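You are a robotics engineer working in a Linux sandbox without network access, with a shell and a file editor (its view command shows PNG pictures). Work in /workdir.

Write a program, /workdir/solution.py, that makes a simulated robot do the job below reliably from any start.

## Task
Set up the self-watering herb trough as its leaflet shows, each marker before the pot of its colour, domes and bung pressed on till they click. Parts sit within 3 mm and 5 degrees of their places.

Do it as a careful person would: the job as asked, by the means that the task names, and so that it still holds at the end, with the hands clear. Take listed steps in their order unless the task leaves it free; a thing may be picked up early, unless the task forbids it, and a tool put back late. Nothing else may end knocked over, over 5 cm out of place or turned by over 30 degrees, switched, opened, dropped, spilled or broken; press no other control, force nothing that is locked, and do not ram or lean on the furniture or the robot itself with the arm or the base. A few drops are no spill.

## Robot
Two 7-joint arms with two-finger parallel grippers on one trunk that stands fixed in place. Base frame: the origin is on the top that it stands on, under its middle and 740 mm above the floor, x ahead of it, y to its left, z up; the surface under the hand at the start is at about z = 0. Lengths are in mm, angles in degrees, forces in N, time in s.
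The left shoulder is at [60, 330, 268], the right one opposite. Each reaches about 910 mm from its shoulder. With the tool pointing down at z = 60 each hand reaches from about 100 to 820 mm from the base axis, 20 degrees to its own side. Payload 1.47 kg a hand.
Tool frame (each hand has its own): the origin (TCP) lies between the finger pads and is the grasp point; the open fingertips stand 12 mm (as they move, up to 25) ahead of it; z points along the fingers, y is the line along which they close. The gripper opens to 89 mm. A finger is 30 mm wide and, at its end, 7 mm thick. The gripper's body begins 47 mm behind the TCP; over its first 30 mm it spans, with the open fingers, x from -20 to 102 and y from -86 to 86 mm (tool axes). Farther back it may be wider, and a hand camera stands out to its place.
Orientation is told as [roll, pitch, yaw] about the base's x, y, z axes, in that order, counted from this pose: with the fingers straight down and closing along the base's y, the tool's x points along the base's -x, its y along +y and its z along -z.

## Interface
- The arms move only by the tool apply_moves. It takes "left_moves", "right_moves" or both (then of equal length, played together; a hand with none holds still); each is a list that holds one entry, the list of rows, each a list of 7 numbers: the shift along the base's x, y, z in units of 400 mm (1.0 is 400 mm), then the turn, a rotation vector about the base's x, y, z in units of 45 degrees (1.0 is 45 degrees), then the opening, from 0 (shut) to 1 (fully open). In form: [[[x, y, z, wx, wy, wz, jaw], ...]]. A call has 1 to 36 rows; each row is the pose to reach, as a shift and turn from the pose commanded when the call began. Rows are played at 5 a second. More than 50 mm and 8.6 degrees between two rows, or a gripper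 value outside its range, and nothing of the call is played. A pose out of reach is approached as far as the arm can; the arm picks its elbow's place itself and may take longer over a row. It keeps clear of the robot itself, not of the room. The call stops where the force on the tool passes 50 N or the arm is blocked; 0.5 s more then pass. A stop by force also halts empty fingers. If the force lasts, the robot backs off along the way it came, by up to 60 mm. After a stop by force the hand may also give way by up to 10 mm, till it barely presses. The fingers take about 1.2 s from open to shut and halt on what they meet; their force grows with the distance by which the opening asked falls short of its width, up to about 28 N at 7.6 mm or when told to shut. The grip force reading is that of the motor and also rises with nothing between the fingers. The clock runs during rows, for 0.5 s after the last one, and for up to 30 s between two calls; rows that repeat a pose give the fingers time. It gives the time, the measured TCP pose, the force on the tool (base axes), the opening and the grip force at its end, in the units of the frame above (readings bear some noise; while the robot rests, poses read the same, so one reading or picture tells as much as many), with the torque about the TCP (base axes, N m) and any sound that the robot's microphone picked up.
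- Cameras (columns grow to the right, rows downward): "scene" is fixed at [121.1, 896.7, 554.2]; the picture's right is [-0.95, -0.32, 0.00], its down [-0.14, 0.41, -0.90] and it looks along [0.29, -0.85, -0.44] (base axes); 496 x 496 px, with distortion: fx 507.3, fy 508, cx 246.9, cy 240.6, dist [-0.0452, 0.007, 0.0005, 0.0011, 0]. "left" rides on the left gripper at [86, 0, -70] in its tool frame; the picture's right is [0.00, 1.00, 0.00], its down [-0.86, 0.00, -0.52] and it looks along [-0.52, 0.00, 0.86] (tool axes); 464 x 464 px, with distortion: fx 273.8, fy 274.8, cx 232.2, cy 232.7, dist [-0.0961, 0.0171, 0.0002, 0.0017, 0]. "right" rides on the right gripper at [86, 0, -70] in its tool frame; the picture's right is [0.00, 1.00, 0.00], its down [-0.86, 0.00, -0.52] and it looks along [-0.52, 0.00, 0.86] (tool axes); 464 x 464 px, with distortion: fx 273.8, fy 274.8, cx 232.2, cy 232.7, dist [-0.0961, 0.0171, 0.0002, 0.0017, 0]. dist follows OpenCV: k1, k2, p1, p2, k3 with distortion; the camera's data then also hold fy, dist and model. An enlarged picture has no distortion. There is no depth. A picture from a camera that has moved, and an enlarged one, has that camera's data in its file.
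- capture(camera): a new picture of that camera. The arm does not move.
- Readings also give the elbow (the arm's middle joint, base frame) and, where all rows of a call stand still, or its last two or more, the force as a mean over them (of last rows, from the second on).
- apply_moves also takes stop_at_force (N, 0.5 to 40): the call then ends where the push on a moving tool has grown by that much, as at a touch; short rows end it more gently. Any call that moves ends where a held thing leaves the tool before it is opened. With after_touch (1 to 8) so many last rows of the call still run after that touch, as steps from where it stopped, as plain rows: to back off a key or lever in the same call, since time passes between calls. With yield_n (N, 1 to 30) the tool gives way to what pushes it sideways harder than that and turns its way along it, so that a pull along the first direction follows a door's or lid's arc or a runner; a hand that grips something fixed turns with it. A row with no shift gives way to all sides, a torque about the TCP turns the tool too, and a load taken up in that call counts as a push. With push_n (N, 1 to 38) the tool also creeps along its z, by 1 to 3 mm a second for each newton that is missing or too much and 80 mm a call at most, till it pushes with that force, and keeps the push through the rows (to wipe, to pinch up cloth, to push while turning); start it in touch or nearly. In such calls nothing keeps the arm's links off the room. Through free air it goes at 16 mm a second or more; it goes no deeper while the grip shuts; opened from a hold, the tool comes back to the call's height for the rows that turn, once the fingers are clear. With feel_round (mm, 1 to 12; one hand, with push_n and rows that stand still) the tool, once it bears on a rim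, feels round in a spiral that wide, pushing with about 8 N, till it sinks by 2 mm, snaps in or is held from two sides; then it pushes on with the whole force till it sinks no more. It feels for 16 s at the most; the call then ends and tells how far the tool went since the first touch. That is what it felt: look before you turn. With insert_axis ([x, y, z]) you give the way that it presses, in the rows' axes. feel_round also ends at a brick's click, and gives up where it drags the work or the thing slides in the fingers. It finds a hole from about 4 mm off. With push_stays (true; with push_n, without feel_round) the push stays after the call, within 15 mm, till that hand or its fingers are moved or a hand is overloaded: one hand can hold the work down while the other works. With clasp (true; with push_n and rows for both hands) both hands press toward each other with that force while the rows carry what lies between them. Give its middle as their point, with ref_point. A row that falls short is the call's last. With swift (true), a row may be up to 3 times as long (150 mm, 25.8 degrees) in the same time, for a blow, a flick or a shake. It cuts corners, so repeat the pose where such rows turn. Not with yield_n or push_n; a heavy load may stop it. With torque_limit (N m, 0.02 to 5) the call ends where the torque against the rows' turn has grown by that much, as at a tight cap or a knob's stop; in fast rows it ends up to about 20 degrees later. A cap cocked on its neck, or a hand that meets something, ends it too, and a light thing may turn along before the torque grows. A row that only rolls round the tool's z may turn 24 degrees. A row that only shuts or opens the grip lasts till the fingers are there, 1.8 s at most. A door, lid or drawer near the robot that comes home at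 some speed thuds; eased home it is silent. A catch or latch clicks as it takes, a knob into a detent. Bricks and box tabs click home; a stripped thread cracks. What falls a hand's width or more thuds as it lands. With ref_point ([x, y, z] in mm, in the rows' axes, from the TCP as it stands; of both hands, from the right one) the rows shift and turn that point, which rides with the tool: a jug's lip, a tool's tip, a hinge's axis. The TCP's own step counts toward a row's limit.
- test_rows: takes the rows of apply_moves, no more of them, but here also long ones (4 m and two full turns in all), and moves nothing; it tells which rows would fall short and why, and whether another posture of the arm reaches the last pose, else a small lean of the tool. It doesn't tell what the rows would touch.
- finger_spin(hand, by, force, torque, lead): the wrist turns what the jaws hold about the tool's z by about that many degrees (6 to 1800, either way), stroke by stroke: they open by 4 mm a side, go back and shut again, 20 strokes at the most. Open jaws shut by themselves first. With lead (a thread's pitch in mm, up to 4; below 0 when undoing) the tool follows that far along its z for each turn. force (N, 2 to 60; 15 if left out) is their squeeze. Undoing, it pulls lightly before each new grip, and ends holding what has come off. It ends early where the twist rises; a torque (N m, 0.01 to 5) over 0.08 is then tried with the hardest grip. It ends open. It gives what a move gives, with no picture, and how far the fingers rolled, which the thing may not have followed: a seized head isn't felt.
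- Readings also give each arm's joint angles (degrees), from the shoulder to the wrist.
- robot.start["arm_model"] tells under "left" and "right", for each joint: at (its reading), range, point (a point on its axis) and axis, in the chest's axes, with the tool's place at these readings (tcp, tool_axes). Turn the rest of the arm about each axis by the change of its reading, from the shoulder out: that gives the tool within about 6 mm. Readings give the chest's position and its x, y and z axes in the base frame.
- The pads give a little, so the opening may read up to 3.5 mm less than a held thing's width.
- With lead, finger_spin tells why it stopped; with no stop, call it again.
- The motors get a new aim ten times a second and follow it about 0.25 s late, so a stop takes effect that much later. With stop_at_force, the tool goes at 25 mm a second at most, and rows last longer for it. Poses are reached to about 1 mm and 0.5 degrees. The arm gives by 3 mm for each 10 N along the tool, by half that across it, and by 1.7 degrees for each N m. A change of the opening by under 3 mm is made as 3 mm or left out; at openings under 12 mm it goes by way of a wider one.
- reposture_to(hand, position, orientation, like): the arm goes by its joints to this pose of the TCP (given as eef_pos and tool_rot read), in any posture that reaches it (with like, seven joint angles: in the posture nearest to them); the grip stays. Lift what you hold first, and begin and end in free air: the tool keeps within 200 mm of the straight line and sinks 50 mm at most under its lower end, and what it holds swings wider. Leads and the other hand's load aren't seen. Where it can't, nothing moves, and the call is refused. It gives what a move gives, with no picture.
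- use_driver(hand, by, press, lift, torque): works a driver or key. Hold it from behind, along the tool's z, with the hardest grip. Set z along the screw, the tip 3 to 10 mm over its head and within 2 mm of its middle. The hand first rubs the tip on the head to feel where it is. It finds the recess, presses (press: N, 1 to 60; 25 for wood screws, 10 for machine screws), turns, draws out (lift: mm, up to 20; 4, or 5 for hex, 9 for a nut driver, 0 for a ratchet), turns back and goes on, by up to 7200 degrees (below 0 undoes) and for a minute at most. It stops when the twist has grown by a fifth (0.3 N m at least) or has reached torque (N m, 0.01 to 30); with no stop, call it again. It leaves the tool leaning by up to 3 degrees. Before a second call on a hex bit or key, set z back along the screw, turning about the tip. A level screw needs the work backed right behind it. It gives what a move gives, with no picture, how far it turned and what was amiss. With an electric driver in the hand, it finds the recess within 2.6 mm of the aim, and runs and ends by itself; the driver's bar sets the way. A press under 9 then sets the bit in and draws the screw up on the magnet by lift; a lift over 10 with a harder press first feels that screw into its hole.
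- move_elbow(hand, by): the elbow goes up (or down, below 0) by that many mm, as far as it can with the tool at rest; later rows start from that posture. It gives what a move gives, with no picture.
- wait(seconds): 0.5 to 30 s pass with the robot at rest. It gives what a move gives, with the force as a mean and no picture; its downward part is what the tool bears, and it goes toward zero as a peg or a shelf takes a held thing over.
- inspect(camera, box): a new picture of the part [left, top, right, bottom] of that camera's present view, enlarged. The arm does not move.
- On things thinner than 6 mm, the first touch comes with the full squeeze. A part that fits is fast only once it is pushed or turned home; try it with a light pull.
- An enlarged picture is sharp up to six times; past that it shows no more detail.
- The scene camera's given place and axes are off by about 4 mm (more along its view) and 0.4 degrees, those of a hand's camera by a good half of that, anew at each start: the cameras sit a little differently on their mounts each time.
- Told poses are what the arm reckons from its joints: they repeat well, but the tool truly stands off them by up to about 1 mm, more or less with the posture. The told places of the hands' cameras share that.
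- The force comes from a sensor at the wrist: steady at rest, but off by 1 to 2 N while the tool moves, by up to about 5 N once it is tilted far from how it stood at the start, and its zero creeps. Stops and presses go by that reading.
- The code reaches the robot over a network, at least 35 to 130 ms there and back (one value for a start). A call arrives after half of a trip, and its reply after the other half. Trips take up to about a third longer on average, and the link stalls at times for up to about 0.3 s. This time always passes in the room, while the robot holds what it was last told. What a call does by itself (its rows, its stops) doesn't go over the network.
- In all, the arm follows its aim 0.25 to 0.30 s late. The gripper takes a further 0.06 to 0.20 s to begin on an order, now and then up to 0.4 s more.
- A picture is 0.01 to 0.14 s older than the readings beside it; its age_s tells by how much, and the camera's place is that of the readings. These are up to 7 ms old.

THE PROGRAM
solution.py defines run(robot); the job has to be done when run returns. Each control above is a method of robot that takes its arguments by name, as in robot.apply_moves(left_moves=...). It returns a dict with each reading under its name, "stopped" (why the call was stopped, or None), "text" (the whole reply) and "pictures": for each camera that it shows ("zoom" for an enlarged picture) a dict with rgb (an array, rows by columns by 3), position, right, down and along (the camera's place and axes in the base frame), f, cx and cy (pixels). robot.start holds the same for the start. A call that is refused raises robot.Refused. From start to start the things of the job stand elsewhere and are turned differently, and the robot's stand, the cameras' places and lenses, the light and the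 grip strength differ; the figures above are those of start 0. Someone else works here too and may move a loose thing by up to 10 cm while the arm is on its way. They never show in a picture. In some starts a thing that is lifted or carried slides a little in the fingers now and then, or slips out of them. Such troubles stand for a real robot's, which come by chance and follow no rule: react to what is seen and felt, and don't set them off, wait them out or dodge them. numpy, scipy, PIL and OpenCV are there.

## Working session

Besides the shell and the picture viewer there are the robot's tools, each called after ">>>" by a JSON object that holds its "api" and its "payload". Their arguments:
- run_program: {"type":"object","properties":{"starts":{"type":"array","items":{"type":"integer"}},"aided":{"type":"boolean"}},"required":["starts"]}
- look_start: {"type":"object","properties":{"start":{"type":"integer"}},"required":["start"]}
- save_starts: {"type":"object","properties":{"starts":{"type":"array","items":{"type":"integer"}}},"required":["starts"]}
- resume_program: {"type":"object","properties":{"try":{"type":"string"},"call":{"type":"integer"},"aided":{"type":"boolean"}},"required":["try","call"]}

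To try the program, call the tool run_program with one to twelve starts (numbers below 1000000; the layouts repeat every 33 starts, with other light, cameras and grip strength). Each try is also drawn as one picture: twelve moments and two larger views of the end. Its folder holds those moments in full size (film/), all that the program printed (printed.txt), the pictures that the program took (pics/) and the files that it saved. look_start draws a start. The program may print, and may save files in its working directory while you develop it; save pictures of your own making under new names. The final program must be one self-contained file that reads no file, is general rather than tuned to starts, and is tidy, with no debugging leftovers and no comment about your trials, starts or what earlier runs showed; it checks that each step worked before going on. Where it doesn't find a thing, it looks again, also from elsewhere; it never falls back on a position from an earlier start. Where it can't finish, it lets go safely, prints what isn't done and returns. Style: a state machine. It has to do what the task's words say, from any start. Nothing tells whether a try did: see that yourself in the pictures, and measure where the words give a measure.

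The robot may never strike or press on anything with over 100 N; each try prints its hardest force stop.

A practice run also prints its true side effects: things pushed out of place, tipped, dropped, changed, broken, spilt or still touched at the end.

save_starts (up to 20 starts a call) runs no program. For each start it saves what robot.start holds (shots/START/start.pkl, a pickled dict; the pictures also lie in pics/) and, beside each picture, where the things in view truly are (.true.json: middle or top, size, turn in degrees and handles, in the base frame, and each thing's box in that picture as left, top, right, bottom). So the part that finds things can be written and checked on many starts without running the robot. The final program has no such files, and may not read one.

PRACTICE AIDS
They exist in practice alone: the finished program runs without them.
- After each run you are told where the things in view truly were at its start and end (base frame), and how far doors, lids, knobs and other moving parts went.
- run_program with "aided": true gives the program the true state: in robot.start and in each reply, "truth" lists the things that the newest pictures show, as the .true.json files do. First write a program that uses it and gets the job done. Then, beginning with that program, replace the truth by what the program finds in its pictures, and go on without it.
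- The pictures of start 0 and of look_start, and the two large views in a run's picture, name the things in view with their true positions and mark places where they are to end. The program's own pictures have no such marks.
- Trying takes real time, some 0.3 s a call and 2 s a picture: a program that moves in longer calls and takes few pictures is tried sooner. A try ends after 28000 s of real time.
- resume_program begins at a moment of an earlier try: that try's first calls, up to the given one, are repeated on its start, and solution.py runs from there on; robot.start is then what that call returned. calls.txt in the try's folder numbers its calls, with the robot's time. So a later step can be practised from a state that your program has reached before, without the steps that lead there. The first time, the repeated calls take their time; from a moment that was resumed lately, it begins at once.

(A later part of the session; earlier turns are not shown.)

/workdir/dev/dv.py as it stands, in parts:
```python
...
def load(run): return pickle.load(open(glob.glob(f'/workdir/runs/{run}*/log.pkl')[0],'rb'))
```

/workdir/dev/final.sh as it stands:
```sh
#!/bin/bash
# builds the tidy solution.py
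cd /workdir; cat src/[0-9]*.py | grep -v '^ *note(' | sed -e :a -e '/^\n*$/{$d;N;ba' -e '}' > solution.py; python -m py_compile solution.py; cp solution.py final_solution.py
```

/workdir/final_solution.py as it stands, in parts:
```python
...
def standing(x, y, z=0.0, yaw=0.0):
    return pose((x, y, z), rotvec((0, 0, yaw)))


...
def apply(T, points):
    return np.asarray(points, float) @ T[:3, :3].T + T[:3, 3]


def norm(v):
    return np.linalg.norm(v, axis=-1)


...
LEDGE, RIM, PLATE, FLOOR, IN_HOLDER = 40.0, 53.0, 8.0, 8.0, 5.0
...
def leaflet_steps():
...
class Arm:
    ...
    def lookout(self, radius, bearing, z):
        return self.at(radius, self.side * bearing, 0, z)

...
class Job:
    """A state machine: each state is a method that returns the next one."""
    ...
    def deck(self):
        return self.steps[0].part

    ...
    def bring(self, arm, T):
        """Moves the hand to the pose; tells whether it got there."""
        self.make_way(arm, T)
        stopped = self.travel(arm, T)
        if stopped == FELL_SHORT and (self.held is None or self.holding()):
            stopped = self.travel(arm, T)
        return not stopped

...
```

>>> {"api": "run_program", "payload": {"starts": [2001,2002,2003,2004,2005,2006], "aided": false}}

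```text
start 2001: the program ran to its end; ended at 721 s after 412 calls; force stops 0; side effects: none; picture: runs/049_start2001/film.png
truly, at the start (base frame, mm): stoneware trough middle [270.0, -71.0, 27.0], turned -89.0 degrees; trough deck middle [429.0, -119.0, 10.0], turned -90.0 degrees; wick stick middle [135.0, 206.0, 39.0], turned -115.0 degrees; basil seedling pot middle [518.0, 213.0, 38.0], turned -23.0 degrees; wick stick middle [115.0, 160.0, 39.0], turned -115.0 degrees; mint seedling pot middle [262.0, 409.0, 38.0], turned -42.0 degrees; mint marker middle [242.0, -371.0, 29.0], turned -114.0 degrees; wick stick middle [94.0, 115.0, 39.0], turned -115.0 degrees; thyme seedling pot middle [249.0, 213.0, 38.0], turned 115.0 degrees; thyme marker middle [209.0, -444.0, 29.0], turned -114.0 degrees; level float middle [73.0, 69.0, 48.0], turned -115.0 degrees; seedling dome middle [357.0, -600.0, 32.0], turned -153.0 degrees; seedling dome middle [328.0, -318.0, 32.0], turned 97.0 degrees; seedling dome middle [470.0, -372.0, 32.0], turned -68.0 degrees; filler bung middle [105.0, -207.0, 11.0], turned 36.0 degrees; herb trough leaflet middle [599.0, -62.0, 133.0], turned -91.0 degrees
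truly, at the end (base frame, mm): stoneware trough middle [271.0, -71.0, 27.0], turned -89.0 degrees; trough deck middle [270.0, -71.0, 50.0], turned -89.0 degrees; basil seedling pot middle [284.0, 31.0, 86.0], turned -171.0 degrees; basil marker middle [229.0, 30.0, 72.0], turned 90.0 degrees; wick stick middle [284.0, -48.0, 42.0], turned -99.0 degrees; mint seedling pot middle [285.0, -47.0, 86.0], turned -116.0 degrees; mint marker middle [230.0, -48.0, 72.0], turned -90.0 degrees; wick stick middle [283.0, 31.0, 42.0], turned -98.0 degrees; thyme seedling pot middle [285.0, -125.0, 86.0], turned 86.0 degrees; thyme marker middle [231.0, -126.0, 72.0], turned 90.0 degrees; level float middle [299.0, -189.0, 51.0], turned -160.0 degrees; seedling dome middle [285.0, -47.0, 128.0], turned -63.0 degrees; seedling dome middle [284.0, 31.0, 128.0], turned 155.0 degrees; seedling dome middle [285.0, -125.0, 128.0], turned -24.0 degrees; filler bung middle [251.0, -187.0, 51.0], turned -39.0 degrees; label block middle [210.0, -445.0, 9.0], turned -114.0 degrees
The herb trough is set up.

start 2002: the program ran to its end; ended at 1017 s after 531 calls; force stops 0; side effects: none; picture: runs/049_start2002/film.png
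truly, at the start (base frame, mm): stoneware trough middle [334.0, -235.0, 27.0], turned -90.0 degrees; trough deck middle [471.0, -240.0, 10.0], turned -92.0 degrees; wick stick middle [190.0, 131.0, 39.0], turned -118.0 degrees; basil seedling pot middle [355.0, 84.0, 38.0], turned -106.0 degrees; basil marker middle [281.0, -623.0, 29.0], turned -95.0 degrees; wick stick middle [167.0, 86.0, 39.0], turned -118.0 degrees; mint seedling pot middle [441.0, 277.0, 38.0], turned 74.0 degrees; mint marker middle [295.0, -463.0, 29.0], turned -95.0 degrees; wick stick middle [143.0, 42.0, 39.0], turned -118.0 degrees; thyme marker middle [288.0, -543.0, 29.0], turned -95.0 degrees; seedling dome middle [425.0, -517.0, 32.0], turned 65.0 degrees; seedling dome middle [185.0, -383.0, 32.0], turned 18.0 degrees; seedling dome middle [157.0, -504.0, 32.0], turned 84.0 degrees; filler bung middle [290.0, -728.0, 11.0], turned 59.0 degrees; herb trough leaflet middle [646.0, -225.0, 133.0], turned -90.0 degrees; label block middle [289.0, -543.0, 9.0], turned -95.0 degrees
truly, at the end (base frame, mm): stoneware trough middle [334.0, -235.0, 27.0], turned -90.0 degrees; trough deck middle [335.0, -234.0, 50.0], turned -90.0 degrees; basil seedling pot middle [351.0, -131.0, 86.0], turned -137.0 degrees; basil marker middle [296.0, -131.0, 72.0], turned 90.0 degrees; mint seedling pot middle [350.0, -209.0, 86.0], turned -102.0 degrees; mint marker middle [296.0, -209.0, 72.0], turned 90.0 degrees; thyme seedling pot middle [349.0, -288.0, 86.0], turned 76.0 degrees; thyme marker middle [295.0, -288.0, 72.0], turned 90.0 degrees; level float middle [361.0, -352.0, 51.0], turned 167.0 degrees; seedling dome middle [351.0, -131.0, 128.0], turned 126.0 degrees; seedling dome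 middle [349.0, -288.0, 128.0], turned 63.0 degrees; seedling dome middle [350.0, -209.0, 128.0], turned -176.0 degrees; filler bung middle [313.0, -349.0, 51.0], turned 119.0 degrees; label block middle [289.0, -543.0, 9.0], turned -95.0 degrees
The herb trough is set up.

start 2003: the program ran to its end; ended at 617 s after 376 calls; force stops 0; side effects: none; picture: runs/049_start2003/film.png
truly, at the start (base frame, mm): stoneware trough middle [320.0, -205.0, 27.0], turned -96.0 degrees; trough deck middle [467.0, -235.0, 10.0], turned -92.0 degrees; wick stick middle [263.0, 162.0, 39.0], turned -88.0 degrees; basil marker middle [237.0, -631.0, 29.0], turned -94.0 degrees; wick stick middle [265.0, 112.0, 39.0], turned -88.0 degrees; mint seedling pot middle [455.0, 131.0, 38.0], turned 168.0 degrees; mint marker middle [249.0, -472.0, 29.0], turned -94.0 degrees; wick stick middle [266.0, 62.0, 39.0], turned -88.0 degrees; thyme seedling pot middle [357.0, 158.0, 38.0], turned -50.0 degrees; thyme marker middle [243.0, -552.0, 29.0], turned -94.0 degrees; level float middle [268.0, 12.0, 48.0], turned -88.0 degrees; seedling dome middle [351.0, -450.0, 32.0], turned -53.0 degrees; seedling dome middle [622.0, -509.0, 32.0], turned -89.0 degrees; seedling dome middle [384.0, -592.0, 32.0], turned 171.0 degrees; filler bung middle [140.0, -489.0, 11.0], turned 66.0 degrees; herb trough leaflet middle [646.0, -225.0, 133.0], turned -90.0 degrees
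truly, at the end (base frame, mm): stoneware trough middle [320.0, -205.0, 27.0], turned -96.0 degrees; trough deck middle [321.0, -205.0, 50.0], turned -96.0 degrees; wick stick middle [345.0, -104.0, 42.0], turned -94.0 degrees; basil seedling pot middle [346.0, -104.0, 86.0], turned 128.0 degrees; basil marker middle [292.0, -99.0, 72.0], turned 84.0 degrees; wick stick middle [330.0, -260.0, 42.0], turned -138.0 degrees; mint seedling pot middle [339.0, -182.0, 86.0], turned 177.0 degrees; mint marker middle [284.0, -177.0, 72.0], turned 84.0 degrees; wick stick middle [338.0, -182.0, 42.0], turned -125.0 degrees; thyme seedling pot middle [331.0, -259.0, 86.0], turned -56.0 degrees; thyme marker middle [276.0, -254.0, 72.0], turned 84.0 degrees; level float middle [337.0, -325.0, 51.0], turned -154.0 degrees; seedling dome middle [346.0, -104.0, 128.0], turned 1.0 degrees; seedling dome middle [331.0, -259.0, 128.0], turned -4.0 degrees; seedling dome middle [339.0, -182.0, 128.0], turned -121.0 degrees; filler bung middle [289.0, -318.0, 51.0], turned 134.0 degrees
The herb trough is set up.

start 2004: the program ran to its end; ended at 780 s after 457 calls; force stops 0; side effects: none; picture: runs/049_start2004/film.png
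truly, at the start (base frame, mm): stoneware trough middle [285.0, -232.0, 27.0], turned -91.0 degrees; trough deck middle [445.0, -190.0, 10.0], turned -100.0 degrees; wick stick middle [152.0, 112.0, 39.0], turned -63.0 degrees; basil seedling pot middle [492.0, 138.0, 38.0], turned 28.0 degrees; basil marker middle [172.0, -610.0, 29.0], turned -68.0 degrees; wick stick middle [175.0, 68.0, 39.0], turned -63.0 degrees; mint seedling pot middle [472.0, 277.0, 38.0], turned 32.0 degrees; mint marker middle [111.0, -462.0, 29.0], turned -68.0 degrees; wick stick middle [197.0, 23.0, 39.0], turned -63.0 degrees; thyme seedling pot middle [332.0, 62.0, 38.0], turned -131.0 degrees; thyme marker middle [141.0, -536.0, 29.0], turned -68.0 degrees; level float middle [220.0, -22.0, 48.0], turned -63.0 degrees; seedling dome middle [510.0, -683.0, 32.0], turned -120.0 degrees; seedling dome middle [292.0, -585.0, 32.0], turned -89.0 degrees; seedling dome middle [368.0, -490.0, 32.0], turned 158.0 degrees; filler bung middle [466.0, -398.0, 11.0], turned 4.0 degrees
truly, at the end (base frame, mm): stoneware trough middle [286.0, -232.0, 27.0], turned -91.0 degrees; trough deck middle [287.0, -231.0, 50.0], turned -91.0 degrees; wick stick middle [300.0, -285.0, 42.0], turned -125.0 degrees; basil seedling pot middle [304.0, -129.0, 86.0], turned 27.0 degrees; basil marker middle [249.0, -128.0, 72.0], turned 89.0 degrees; wick stick middle [302.0, -207.0, 42.0], turned -109.0 degrees; mint seedling pot middle [302.0, -207.0, 86.0], turned -28.0 degrees; mint marker middle [247.0, -207.0, 72.0], turned 89.0 degrees; wick stick middle [303.0, -130.0, 42.0], turned -94.0 degrees; thyme seedling pot middle [300.0, -285.0, 86.0], turned -132.0 degrees; thyme marker middle [246.0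, -285.0, 72.0], turned 89.0 degrees; level float middle [312.0, -349.0, 51.0], turned -125.0 degrees; seedling dome middle [300.0, -285.0, 128.0], turned -61.0 degrees; seedling dome middle [304.0, -129.0, 128.0], turned -1.0 degrees; seedling dome middle [302.0, -207.0, 128.0], turned -143.0 degrees; filler bung middle [264.0, -347.0, 51.0], turned 64.0 degrees
The herb trough is set up.

start 2005: the program ran to its end; ended at 829 s after 471 calls; force stops 0; side effects: none; picture: runs/049_start2005/film.png
truly, at the start (base frame, mm): stoneware trough middle [273.0, -33.0, 27.0], turned -97.0 degrees; trough deck middle [431.0, 60.0, 10.0], turned 88.0 degrees; wick stick middle [307.0, 341.0, 39.0], turned -101.0 degrees; basil seedling pot middle [172.0, 182.0, 38.0], turned -152.0 degrees; basil marker middle [277.0, -419.0, 29.0], turned -95.0 degrees; wick stick middle [298.0, 292.0, 39.0], turned -101.0 degrees; mint seedling pot middle [183.0, 411.0, 38.0], turned -2.0 degrees; mint marker middle [290.0, -259.0, 29.0], turned -95.0 degrees; wick stick middle [288.0, 243.0, 39.0], turned -101.0 degrees; thyme seedling pot middle [487.0, 300.0, 38.0], turned 118.0 degrees; thyme marker middle [284.0, -339.0, 29.0], turned -95.0 degrees; level float middle [278.0, 194.0, 48.0], turned -101.0 degrees; seedling dome middle [430.0, -301.0, 32.0], turned 104.0 degrees; seedling dome middle [456.0, -473.0, 32.0], turned -8.0 degrees; seedling dome middle [313.0, -551.0, 32.0], turned -145.0 degrees; filler bung middle [197.0, -300.0, 11.0], turned 73.0 degrees
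truly, at the end (base frame, mm): stoneware trough middle [274.0, -33.0, 27.0], turned -97.0 degrees; trough deck middle [275.0, -32.0, 50.0], turned -97.0 degrees; wick stick middle [291.0, -10.0, 42.0], turned -153.0 degrees; basil seedling pot middle [301.0, 68.0, 86.0], turned 107.0 degrees; basil marker middle [247.0, 74.0, 72.0], turned 83.0 degrees; wick stick middle [300.0, 67.0, 42.0], turned -138.0 degrees; mint seedling pot middle [292.0, -10.0, 86.0], turned -85.0 degrees; mint marker middle [238.0, -4.0, 72.0], turned -97.0 degrees; wick stick middle [283.0, -88.0, 42.0], turned -108.0 degrees; thyme seedling pot middle [283.0, -88.0, 86.0], turned 51.0 degrees; thyme marker middle [229.0, -81.0, 72.0], turned -97.0 degrees; level float middle [287.0, -153.0, 51.0], turned -138.0 degrees; seedling dome middle [292.0, -10.0, 128.0], turned 159.0 degrees; seedling dome middle [283.0, -88.0, 128.0], turned 64.0 degrees; seedling dome middle [301.0, 68.0, 128.0], turned -46.0 degrees; filler bung middle [240.0, -145.0, 51.0], turned -125.0 degrees
The herb trough is set up.

start 2006: the program ran to its end; ended at 701 s after 409 calls; force stops 0; side effects: none; picture: runs/049_start2006/film.png
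truly, at the start (base frame, mm): stoneware trough middle [333.0, -152.0, 27.0], turned -90.0 degrees; trough deck middle [480.0, -125.0, 10.0], turned -90.0 degrees; wick stick middle [195.0, 213.0, 39.0], turned -59.0 degrees; basil seedling pot middle [409.0, 142.0, 38.0], turned -87.0 degrees; wick stick middle [221.0, 170.0, 39.0], turned -59.0 degrees; mint seedling pot middle [470.0, 305.0, 38.0], turned 148.0 degrees; mint marker middle [199.0, -368.0, 29.0], turned -106.0 degrees; wick stick middle [247.0, 128.0, 39.0], turned -59.0 degrees; thyme seedling pot middle [362.0, 374.0, 38.0], turned -121.0 degrees; thyme marker middle [177.0, -445.0, 29.0], turned -106.0 degrees; level float middle [273.0, 85.0, 48.0], turned -59.0 degrees; seedling dome middle [176.0, -182.0, 32.0], turned -89.0 degrees; seedling dome middle [598.0, -424.0, 32.0], turned 91.0 degrees; seedling dome middle [408.0, -590.0, 32.0], turned 3.0 degrees; filler bung middle [308.0, -434.0, 11.0], turned -127.0 degrees; wick block middle [234.0, 149.0, 11.0], turned -59.0 degrees
truly, at the end (base frame, mm): stoneware trough middle [333.0, -152.0, 27.0], turned -90.0 degrees; trough deck middle [334.0, -153.0, 50.0], turned -90.0 degrees; basil seedling pot middle [349.0, -52.0, 86.0], turned -117.0 degrees; basil marker middle [295.0, -51.0, 72.0], turned 90.0 degrees; mint seedling pot middle [349.0, -130.0, 86.0], turned 87.0 degrees; mint marker middle [294.0, -130.0, 72.0], turned -90.0 degrees; wick stick middle [348.0, -52.0, 42.0], turned -74.0 degrees; thyme seedling pot middle [348.0, -208.0, 86.0], turned 163.0 degrees; thyme marker middle [294.0, -208.0, 72.0], turned 90.0 degrees; level float middle [360.0, -271.0, 51.0], turned -104.0 degrees; seedling dome middle [349.0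, -130.0, 128.0], turned -104.0 degrees; seedling dome middle [348.0, -208.0, 128.0], turned 136.0 degrees; seedling dome middle [349.0, -52.0, 128.0], turned 75.0 degrees; filler bung middle [312.0, -269.0, 51.0], turned -98.0 degrees
The herb trough is set up.
```

```bash
cd /workdir; ls runs/049_start2002 runs/049_start2002/film; for r in runs/049*; do tail -1 $r/calls.txt; done; ls runs/049_start2002/pics | tail -4
```

```text
runs/049_start2002:
calls.txt
film
film.png
pics
printed.txt
solution.py

runs/049_start2002/film:
00_0s.png
01_41s.png
02_83s.png
03_110s.png
04_160s.png
05_230s.png
06_328s.png
07_453s.png
08_650s.png
09_760s.png
10_906s.png
11_1017s.png
412 721.1 s reposture_to
531 1017.0 s reposture_to
376 617.0 s reposture_to
457 780.2 s reposture_to
471 829.1 s reposture_to
409 700.8 s reposture_to
581_zoom.json
581_zoom.png
583_zoom.json
583_zoom.png
```

View /workdir/runs/049_start2002/film.png

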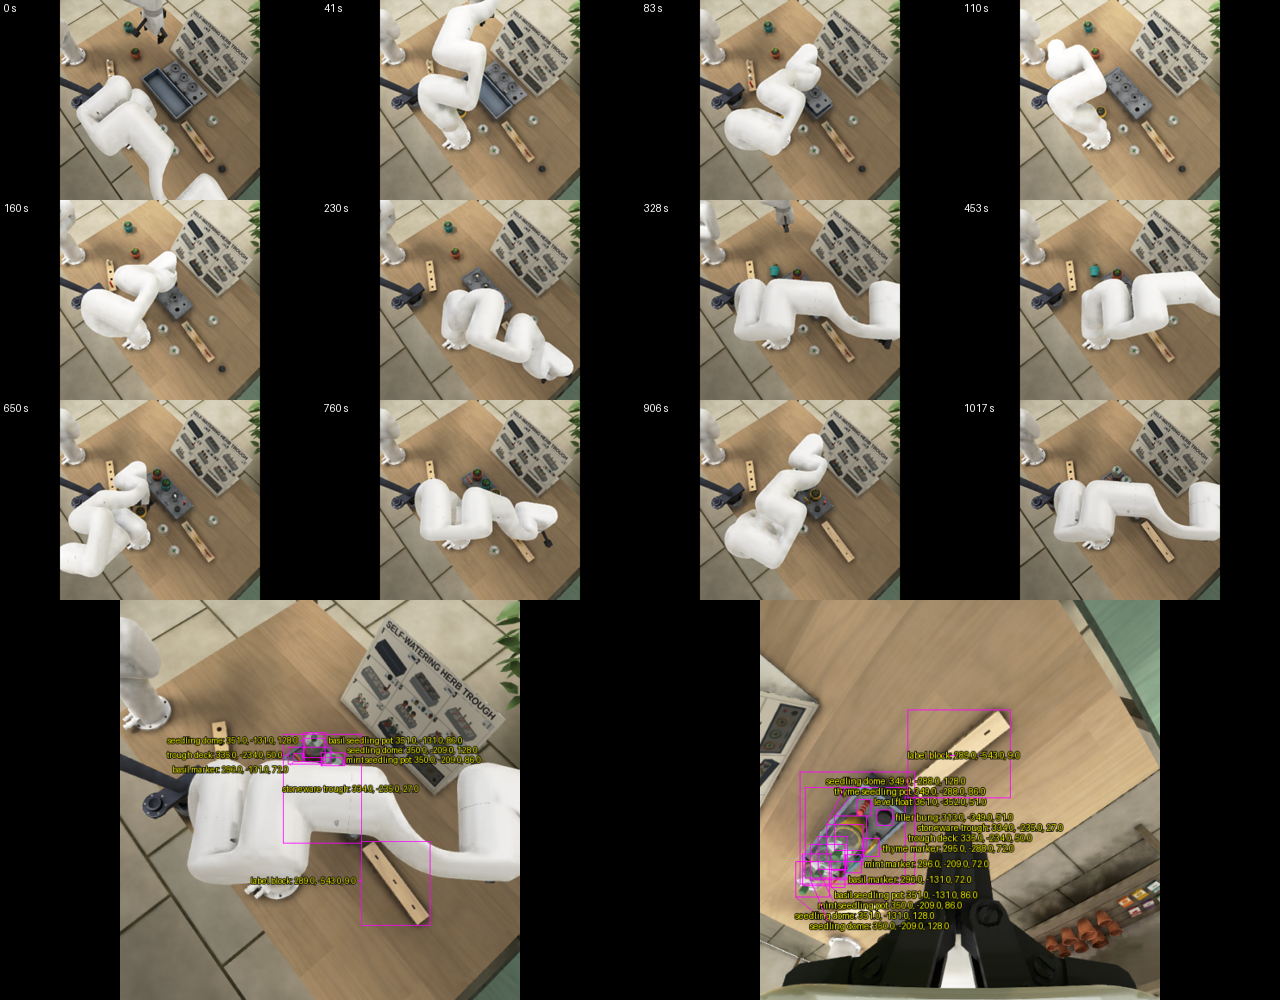

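```bash
cd /workdir; cat > dev/endprobe.py <<'EOF'

import pickle
def run(robot):
    st=dict(robot.start); base=pickle.load(open('/workdir/shots/0/start.pkl','rb'))
    st={**base,**st,**robot.wait(seconds=0.5)}; seen={}
    def cap(n):
        r=robot.capture(camera=n)
        for t in r.get('truth') or []: seen[(t['name'],*np.round(np.array(t['centre'])/10))]=t
        return r['pictures'][n]
    st['pictures']={n:cap(n) for n in('left','right')}; cap('scene')
    robot.start=st; job=Job(robot)
    for arm in job.arms[::-1]:
        for lo in [(460,-10,400),(460,-35,400),(290,-45,400),(290,0,400)]:
            if len(seen)>=19: break
            job.bring(arm,arm.lookout(*lo)); cap(arm.name)
    ts=list(seen.values()); deck=next(t for t in ts if t['name']=='trough deck')
    key=[k for k in deck if 'turn' in k or 'yaw' in k][0]
    names={'wick':'wick stick','float':'level float','bung':'filler bung','pot':'seedling pot','marker':'marker','dome':'seedling dome'}
    best=None
    for dy in np.arange(-.5,.51,.1):
        D=standing(*deck['centre'][:2],LEDGE,deck[key]+dy); out=[]; tot=0
        for s in leaflet_steps()[1:]:
            c=apply(D@s.seat,s.kind.middle); n=(s.herb+' '+names[s.kind.name]).strip()
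            tt=[t for t in ts if t['name']==n and norm(c-t['centre'])<30]
            if not tt: out.append(f"{str(s)}:unseen"); continue
            t=tt[0]; e=norm(c-t['centre']); tot+=e*e; out.append(f"{s.herb[:1]}{s.kind.name[:2]} {e:.1f}/{t['tilt']}")
        if best is None or tot<best[0]: best=(tot,out)
    print('deck tilt',deck['tilt'],'| mm off/lean:',', '.join(best[1]))
EOF
cat final_solution.py dev/endprobe.py > solution.py; python -m py_compile solution.py; python -c "
import json;print(json.load(open('/workdir/shots/0/pics/000_scene.true.json')) if 0 else '')"; ls shots/0/pics; head -c 500 shots/0/pics/*scene.true.json
```

```text
000_left.json
000_left.png
000_left.true.json
000_right.json
000_right.png
000_right.true.json
000_scene.json
000_scene.png
000_scene.true.json
{"time_s": 0.0, "things": [{"name": "stoneware trough", "centre": [341.0, 26.0, 27.0], "size": [308.0, 122.0, 53.0], "yaw": -91.0, "tilt": 0, "foot_top_z": [0.0, 53.0], "box": [224, 233, 326, 339]}, {"name": "trough deck", "centre": [480.0, 25.0, 10.0], "size": [290.0, 104.0, 20.0], "yaw": -90.0, "tilt": 0, "foot_top_z": [0.0, 20.0], "box": [164, 244, 260, 321]}, {"name": "wick stick", "centre": [181.0, 304.0, 39.0], "size": [14.0, 14.0, 67.0], "yaw": -82.0, "tilt": 0, "foot_top_z": [5.0, 72.0],
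```

>>> {"api": "resume_program", "payload": {"try": "049_start2001", "call": 412, "aided": true}}

```text
start 2001: the program ran to its end; ended at 749 s after 20 calls; force stops 0; side effects: none; picture: runs/050_start2001/film.png
truly, at the start (base frame, mm): stoneware trough middle [270.0, -71.0, 27.0], turned -89.0 degrees; trough deck middle [429.0, -119.0, 10.0], turned -90.0 degrees; wick stick middle [135.0, 206.0, 39.0], turned -115.0 degrees; basil seedling pot middle [518.0, 213.0, 38.0], turned -23.0 degrees; wick stick middle [115.0, 160.0, 39.0], turned -115.0 degrees; mint seedling pot middle [262.0, 409.0, 38.0], turned -42.0 degrees; mint marker middle [242.0, -371.0, 29.0], turned -114.0 degrees; wick stick middle [94.0, 115.0, 39.0], turned -115.0 degrees; thyme seedling pot middle [249.0, 213.0, 38.0], turned 115.0 degrees; thyme marker middle [209.0, -444.0, 29.0], turned -114.0 degrees; level float middle [73.0, 69.0, 48.0], turned -115.0 degrees; seedling dome middle [357.0, -600.0, 32.0], turned -153.0 degrees; seedling dome middle [328.0, -318.0, 32.0], turned 97.0 degrees; seedling dome middle [470.0, -372.0, 32.0], turned -68.0 degrees; filler bung middle [105.0, -207.0, 11.0], turned 36.0 degrees; herb trough leaflet middle [599.0, -62.0, 133.0], turned -91.0 degrees
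truly, at the end (base frame, mm): stoneware trough middle [271.0, -71.0, 27.0], turned -89.0 degrees; trough deck middle [270.0, -71.0, 50.0], turned -89.0 degrees; basil seedling pot middle [284.0, 31.0, 86.0], turned -171.0 degrees; basil marker middle [229.0, 30.0, 72.0], turned 90.0 degrees; mint seedling pot middle [285.0, -47.0, 86.0], turned -116.0 degrees; mint marker middle [230.0, -48.0, 72.0], turned -90.0 degrees; thyme seedling pot middle [285.0, -125.0, 86.0], turned 86.0 degrees; thyme marker middle [231.0, -126.0, 72.0], turned 90.0 degrees; level float middle [299.0, -189.0, 51.0], turned -160.0 degrees; seedling dome middle [285.0, -47.0, 128.0], turned -63.0 degrees; seedling dome middle [284.0, 31.0, 128.0], turned 155.0 degrees; seedling dome middle [285.0, -125.0, 128.0], turned -24.0 degrees; filler bung middle [251.0, -187.0, 51.0], turned -39.0 degrees; wick block middle [104.0, 138.0, 11.0], turned -115.0 degrees; label block middle [210.0, -445.0, 9.0], turned -114.0 degrees
deck tilt 0 | mm off/lean: wi 0.5/0, wi 1.3/0, wi 0.7/0, fl 1.0/0, bu 0.8/0, bpo 1.1/0, mpo 1.3/0, tpo 0.5/0, bma 0.6/0, mma 0.6/0, tma 0.7/0, do 1.8/0, do 2.0/0, do 1.6/0
```

>>> {"api": "resume_program", "payload": {"try": "049_start2002", "call": 531, "aided": true}}

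```text
start 2002: the program ran to its end; ended at 1029 s after 10 calls; force stops 0; side effects: none; picture: runs/051_start2002/film.png
truly, at the start (base frame, mm): stoneware trough middle [334.0, -235.0, 27.0], turned -90.0 degrees; trough deck middle [471.0, -240.0, 10.0], turned -92.0 degrees; wick stick middle [190.0, 131.0, 39.0], turned -118.0 degrees; basil seedling pot middle [355.0, 84.0, 38.0], turned -106.0 degrees; basil marker middle [281.0, -623.0, 29.0], turned -95.0 degrees; wick stick middle [167.0, 86.0, 39.0], turned -118.0 degrees; mint seedling pot middle [441.0, 277.0, 38.0], turned 74.0 degrees; mint marker middle [295.0, -463.0, 29.0], turned -95.0 degrees; wick stick middle [143.0, 42.0, 39.0], turned -118.0 degrees; thyme marker middle [288.0, -543.0, 29.0], turned -95.0 degrees; seedling dome middle [425.0, -517.0, 32.0], turned 65.0 degrees; seedling dome middle [185.0, -383.0, 32.0], turned 18.0 degrees; seedling dome middle [157.0, -504.0, 32.0], turned 84.0 degrees; filler bung middle [290.0, -728.0, 11.0], turned 59.0 degrees; herb trough leaflet middle [646.0, -225.0, 133.0], turned -90.0 degrees; label block middle [289.0, -543.0, 9.0], turned -95.0 degrees
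truly, at the end (base frame, mm): stoneware trough middle [334.0, -235.0, 27.0], turned -90.0 degrees; trough deck middle [335.0, -234.0, 50.0], turned -90.0 degrees; basil seedling pot middle [351.0, -131.0, 86.0], turned -137.0 degrees; basil marker middle [296.0, -131.0, 72.0], turned 90.0 degrees; mint seedling pot middle [350.0, -209.0, 86.0], turned -102.0 degrees; mint marker middle [296.0, -209.0, 72.0], turned 90.0 degrees; thyme seedling pot middle [349.0, -288.0, 86.0], turned 76.0 degrees; thyme marker middle [295.0, -288.0, 72.0], turned 90.0 degrees; level float middle [361.0, -352.0, 51.0], turned 167.0 degrees; seedling dome middle [351.0, -131.0, 128.0], turned 126.0 degrees; seedling dome middle [349.0, -288.0, 128.0], turned 63.0 degrees; seedling dome middle [350.0, -209.0, 128.0], turned -176.0 degrees; filler bung middle [313.0, -349.0, 51.0], turned 119.0 degrees; wick block middle [155.0, 64.0, 11.0], turned -118.0 degrees
deck tilt 0 | mm off/lean: wi 0.5/1, wi 0.6/0, wi 0.7/0, fl 0.6/1, bu 0.8/0, bpo 1.6/0, mpo 1.4/0, tpo 0.5/0, bma 0.7/0, mma 1.0/0, tma 0.6/0, do 2.2/0, do 2.0/0, do 1.6/0
```

>>> {"api": "resume_program", "payload": {"try": "049_start2003", "call": 376, "aided": true}}

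```text
start 2003: the program ran to its end; ended at 628 s after 10 calls; force stops 0; side effects: none; picture: runs/052_start2003/film.png
truly, at the start (base frame, mm): stoneware trough middle [320.0, -205.0, 27.0], turned -96.0 degrees; trough deck middle [467.0, -235.0, 10.0], turned -92.0 degrees; wick stick middle [263.0, 162.0, 39.0], turned -88.0 degrees; basil marker middle [237.0, -631.0, 29.0], turned -94.0 degrees; wick stick middle [265.0, 112.0, 39.0], turned -88.0 degrees; mint seedling pot middle [455.0, 131.0, 38.0], turned 168.0 degrees; mint marker middle [249.0, -472.0, 29.0], turned -94.0 degrees; wick stick middle [266.0, 62.0, 39.0], turned -88.0 degrees; thyme seedling pot middle [357.0, 158.0, 38.0], turned -50.0 degrees; thyme marker middle [243.0, -552.0, 29.0], turned -94.0 degrees; level float middle [268.0, 12.0, 48.0], turned -88.0 degrees; seedling dome middle [351.0, -450.0, 32.0], turned -53.0 degrees; seedling dome middle [622.0, -509.0, 32.0], turned -89.0 degrees; seedling dome middle [384.0, -592.0, 32.0], turned 171.0 degrees; filler bung middle [140.0, -489.0, 11.0], turned 66.0 degrees; herb trough leaflet middle [646.0, -225.0, 133.0], turned -90.0 degrees
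truly, at the end (base frame, mm): stoneware trough middle [320.0, -205.0, 27.0], turned -96.0 degrees; trough deck middle [321.0, -205.0, 50.0], turned -96.0 degrees; basil seedling pot middle [346.0, -104.0, 86.0], turned 128.0 degrees; basil marker middle [292.0, -99.0, 72.0], turned 84.0 degrees; mint seedling pot middle [339.0, -182.0, 86.0], turned 177.0 degrees; mint marker middle [284.0, -177.0, 72.0], turned 84.0 degrees; thyme seedling pot middle [331.0, -259.0, 86.0], turned -56.0 degrees; thyme marker middle [276.0, -254.0, 72.0], turned 84.0 degrees; level float middle [337.0, -325.0, 51.0], turned -154.0 degrees; seedling dome middle [346.0, -104.0, 128.0], turned 1.0 degrees; seedling dome middle [331.0, -259.0, 128.0], turned -4.0 degrees; seedling dome middle [339.0, -182.0, 128.0], turned -121.0 degrees; filler bung middle [289.0, -318.0, 51.0], turned 134.0 degrees; wick block middle [266.0, 87.0, 11.0], turned -88.0 degrees
deck tilt 0 | mm off/lean: wi 1.0/0, wi 1.0/1, wi 0.7/0, fl 1.0/0, bu 0.5/0, bpo 1.3/0, mpo 1.8/0, tpo 1.8/0, bma 0.9/0, mma 0.4/0, tma 0.8/0, do 2.0/0, do 2.3/0, do 2.4/0
```

>>> {"api": "resume_program", "payload": {"try": "049_start2004", "call": 457, "aided": true}}

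```text
start 2004: the program ran to its end; ended at 791 s after 10 calls; force stops 0; side effects: none; picture: runs/053_start2004/film.png
truly, at the start (base frame, mm): stoneware trough middle [285.0, -232.0, 27.0], turned -91.0 degrees; trough deck middle [445.0, -190.0, 10.0], turned -100.0 degrees; wick stick middle [152.0, 112.0, 39.0], turned -63.0 degrees; basil seedling pot middle [492.0, 138.0, 38.0], turned 28.0 degrees; basil marker middle [172.0, -610.0, 29.0], turned -68.0 degrees; wick stick middle [175.0, 68.0, 39.0], turned -63.0 degrees; mint seedling pot middle [472.0, 277.0, 38.0], turned 32.0 degrees; mint marker middle [111.0, -462.0, 29.0], turned -68.0 degrees; wick stick middle [197.0, 23.0, 39.0], turned -63.0 degrees; thyme seedling pot middle [332.0, 62.0, 38.0], turned -131.0 degrees; thyme marker middle [141.0, -536.0, 29.0], turned -68.0 degrees; level float middle [220.0, -22.0, 48.0], turned -63.0 degrees; seedling dome middle [510.0, -683.0, 32.0], turned -120.0 degrees; seedling dome middle [292.0, -585.0, 32.0], turned -89.0 degrees; seedling dome middle [368.0, -490.0, 32.0], turned 158.0 degrees; filler bung middle [466.0, -398.0, 11.0], turned 4.0 degrees
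truly, at the end (base frame, mm): stoneware trough middle [286.0, -232.0, 27.0], turned -91.0 degrees; trough deck middle [287.0, -231.0, 50.0], turned -91.0 degrees; basil seedling pot middle [304.0, -129.0, 86.0], turned 27.0 degrees; basil marker middle [249.0, -128.0, 72.0], turned 89.0 degrees; mint seedling pot middle [302.0, -207.0, 86.0], turned -28.0 degrees; mint marker middle [247.0, -207.0, 72.0], turned 89.0 degrees; thyme seedling pot middle [300.0, -285.0, 86.0], turned -132.0 degrees; thyme marker middle [246.0, -285.0, 72.0], turned 89.0 degrees; level float middle [312.0, -349.0, 51.0], turned -125.0 degrees; seedling dome middle [300.0, -285.0, 128.0], turned -61.0 degrees; seedling dome middle [304.0, -129.0, 128.0], turned -1.0 degrees; seedling dome middle [302.0, -207.0, 128.0], turned -143.0 degrees; filler bung middle [264.0, -347.0, 51.0], turned 64.0 degrees; wick block middle [186.0, 46.0, 11.0], turned -63.0 degrees
deck tilt 0 | mm off/lean: wi 0.9/1, wi 0.8/0, wi 0.6/0, fl 0.9/0, bu 0.6/0, bpo 0.9/0, mpo 0.6/0, tpo 0.3/0, bma 0.2/0, mma 1.0/0, tma 0.9/0, do 1.8/0, do 1.6/0, do 1.5/0
```

>>> {"api": "resume_program", "payload": {"try": "049_start2005", "call": 471, "aided": true}}

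```text
start 2005: the program ran to its end; ended at 850 s after 16 calls; force stops 0; side effects: none; picture: runs/054_start2005/film.png
truly, at the start (base frame, mm): stoneware trough middle [273.0, -33.0, 27.0], turned -97.0 degrees; trough deck middle [431.0, 60.0, 10.0], turned 88.0 degrees; wick stick middle [307.0, 341.0, 39.0], turned -101.0 degrees; basil seedling pot middle [172.0, 182.0, 38.0], turned -152.0 degrees; basil marker middle [277.0, -419.0, 29.0], turned -95.0 degrees; wick stick middle [298.0, 292.0, 39.0], turned -101.0 degrees; mint seedling pot middle [183.0, 411.0, 38.0], turned -2.0 degrees; mint marker middle [290.0, -259.0, 29.0], turned -95.0 degrees; wick stick middle [288.0, 243.0, 39.0], turned -101.0 degrees; thyme seedling pot middle [487.0, 300.0, 38.0], turned 118.0 degrees; thyme marker middle [284.0, -339.0, 29.0], turned -95.0 degrees; level float middle [278.0, 194.0, 48.0], turned -101.0 degrees; seedling dome middle [430.0, -301.0, 32.0], turned 104.0 degrees; seedling dome middle [456.0, -473.0, 32.0], turned -8.0 degrees; seedling dome middle [313.0, -551.0, 32.0], turned -145.0 degrees; filler bung middle [197.0, -300.0, 11.0], turned 73.0 degrees
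truly, at the end (base frame, mm): stoneware trough middle [274.0, -33.0, 27.0], turned -97.0 degrees; trough deck middle [275.0, -32.0, 50.0], turned -97.0 degrees; basil seedling pot middle [301.0, 68.0, 86.0], turned 107.0 degrees; basil marker middle [247.0, 74.0, 72.0], turned 83.0 degrees; mint seedling pot middle [292.0, -10.0, 86.0], turned -85.0 degrees; mint marker middle [238.0, -4.0, 72.0], turned -97.0 degrees; thyme seedling pot middle [283.0, -88.0, 86.0], turned 51.0 degrees; thyme marker middle [229.0, -81.0, 72.0], turned -97.0 degrees; level float middle [287.0, -153.0, 51.0], turned -138.0 degrees; seedling dome middle [292.0, -10.0, 128.0], turned 159.0 degrees; seedling dome middle [283.0, -88.0, 128.0], turned 64.0 degrees; seedling dome middle [301.0, 68.0, 128.0], turned -46.0 degrees; filler bung middle [240.0, -145.0, 51.0], turned -125.0 degrees; herb trough leaflet middle [636.0, -16.0, 133.0], turned -89.0 degrees; wick block middle [293.0, 267.0, 11.0], turned -101.0 degrees
deck tilt 0 | mm off/lean: wi 1.2/0, wi 0.9/0, wi 1.0/0, fl 1.3/0, bu 0.7/0, bpo 0.4/0, mpo 0.4/0, tpo 0.8/0, bma 0.2/0, mma 0.5/0, tma 0.0/0, do 1.5/0, do 1.5/0, do 1.7/0
```

>>> {"api": "resume_program", "payload": {"try": "049_start2006", "call": 409, "aided": true}}

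```text
start 2006: the program ran to its end; ended at 726 s after 18 calls; force stops 0; side effects: none; picture: runs/055_start2006/film.png
truly, at the start (base frame, mm): stoneware trough middle [333.0, -152.0, 27.0], turned -90.0 degrees; trough deck middle [480.0, -125.0, 10.0], turned -90.0 degrees; wick stick middle [195.0, 213.0, 39.0], turned -59.0 degrees; basil seedling pot middle [409.0, 142.0, 38.0], turned -87.0 degrees; wick stick middle [221.0, 170.0, 39.0], turned -59.0 degrees; mint seedling pot middle [470.0, 305.0, 38.0], turned 148.0 degrees; mint marker middle [199.0, -368.0, 29.0], turned -106.0 degrees; wick stick middle [247.0, 128.0, 39.0], turned -59.0 degrees; thyme seedling pot middle [362.0, 374.0, 38.0], turned -121.0 degrees; thyme marker middle [177.0, -445.0, 29.0], turned -106.0 degrees; level float middle [273.0, 85.0, 48.0], turned -59.0 degrees; seedling dome middle [176.0, -182.0, 32.0], turned -89.0 degrees; seedling dome middle [598.0, -424.0, 32.0], turned 91.0 degrees; seedling dome middle [408.0, -590.0, 32.0], turned 3.0 degrees; filler bung middle [308.0, -434.0, 11.0], turned -127.0 degrees; wick block middle [234.0, 149.0, 11.0], turned -59.0 degrees
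truly, at the end (base frame, mm): stoneware trough middle [333.0, -152.0, 27.0], turned -90.0 degrees; trough deck middle [334.0, -153.0, 50.0], turned -90.0 degrees; basil seedling pot middle [349.0, -52.0, 86.0], turned -117.0 degrees; basil marker middle [295.0, -51.0, 72.0], turned 90.0 degrees; mint seedling pot middle [349.0, -130.0, 86.0], turned 87.0 degrees; mint marker middle [294.0, -130.0, 72.0], turned -90.0 degrees; thyme seedling pot middle [348.0, -208.0, 86.0], turned 163.0 degrees; thyme marker middle [294.0, -208.0, 72.0], turned 90.0 degrees; level float middle [360.0, -271.0, 51.0], turned -104.0 degrees; seedling dome middle [349.0, -130.0, 128.0], turned -104.0 degrees; seedling dome middle [348.0, -208.0, 128.0], turned 136.0 degrees; seedling dome middle [349.0, -52.0, 128.0], turned 75.0 degrees; filler bung middle [312.0, -269.0, 51.0], turned -98.0 degrees; herb trough leaflet middle [649.0, -141.0, 133.0], turned -89.0 degrees; wick block middle [234.0, 149.0, 11.0], turned -59.0 degrees
deck tilt 0 | mm off/lean: wi 1.3/0, wi 1.0/0, wi 1.2/0, fl 0.6/0, bu 0.2/0, bpo 0.9/0, mpo 1.2/0, tpo 1.0/0, bma 0.4/0, mma 1.3/0, tma 1.3/0, do 1.8/0, do 1.9/0, do 1.8/0
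```

```bash
cd /workdir; cp final_solution.py solution.py; cmp solution.py runs/049_start2001/solution.py && echo same; python -c "print([(s,s%33) for s in (3003,3008,3013,3018,3022,3031)])"
```

```text
same
[(3003, 0), (3008, 5), (3013, 10), (3018, 15), (3022, 19), (3031, 28)]
```

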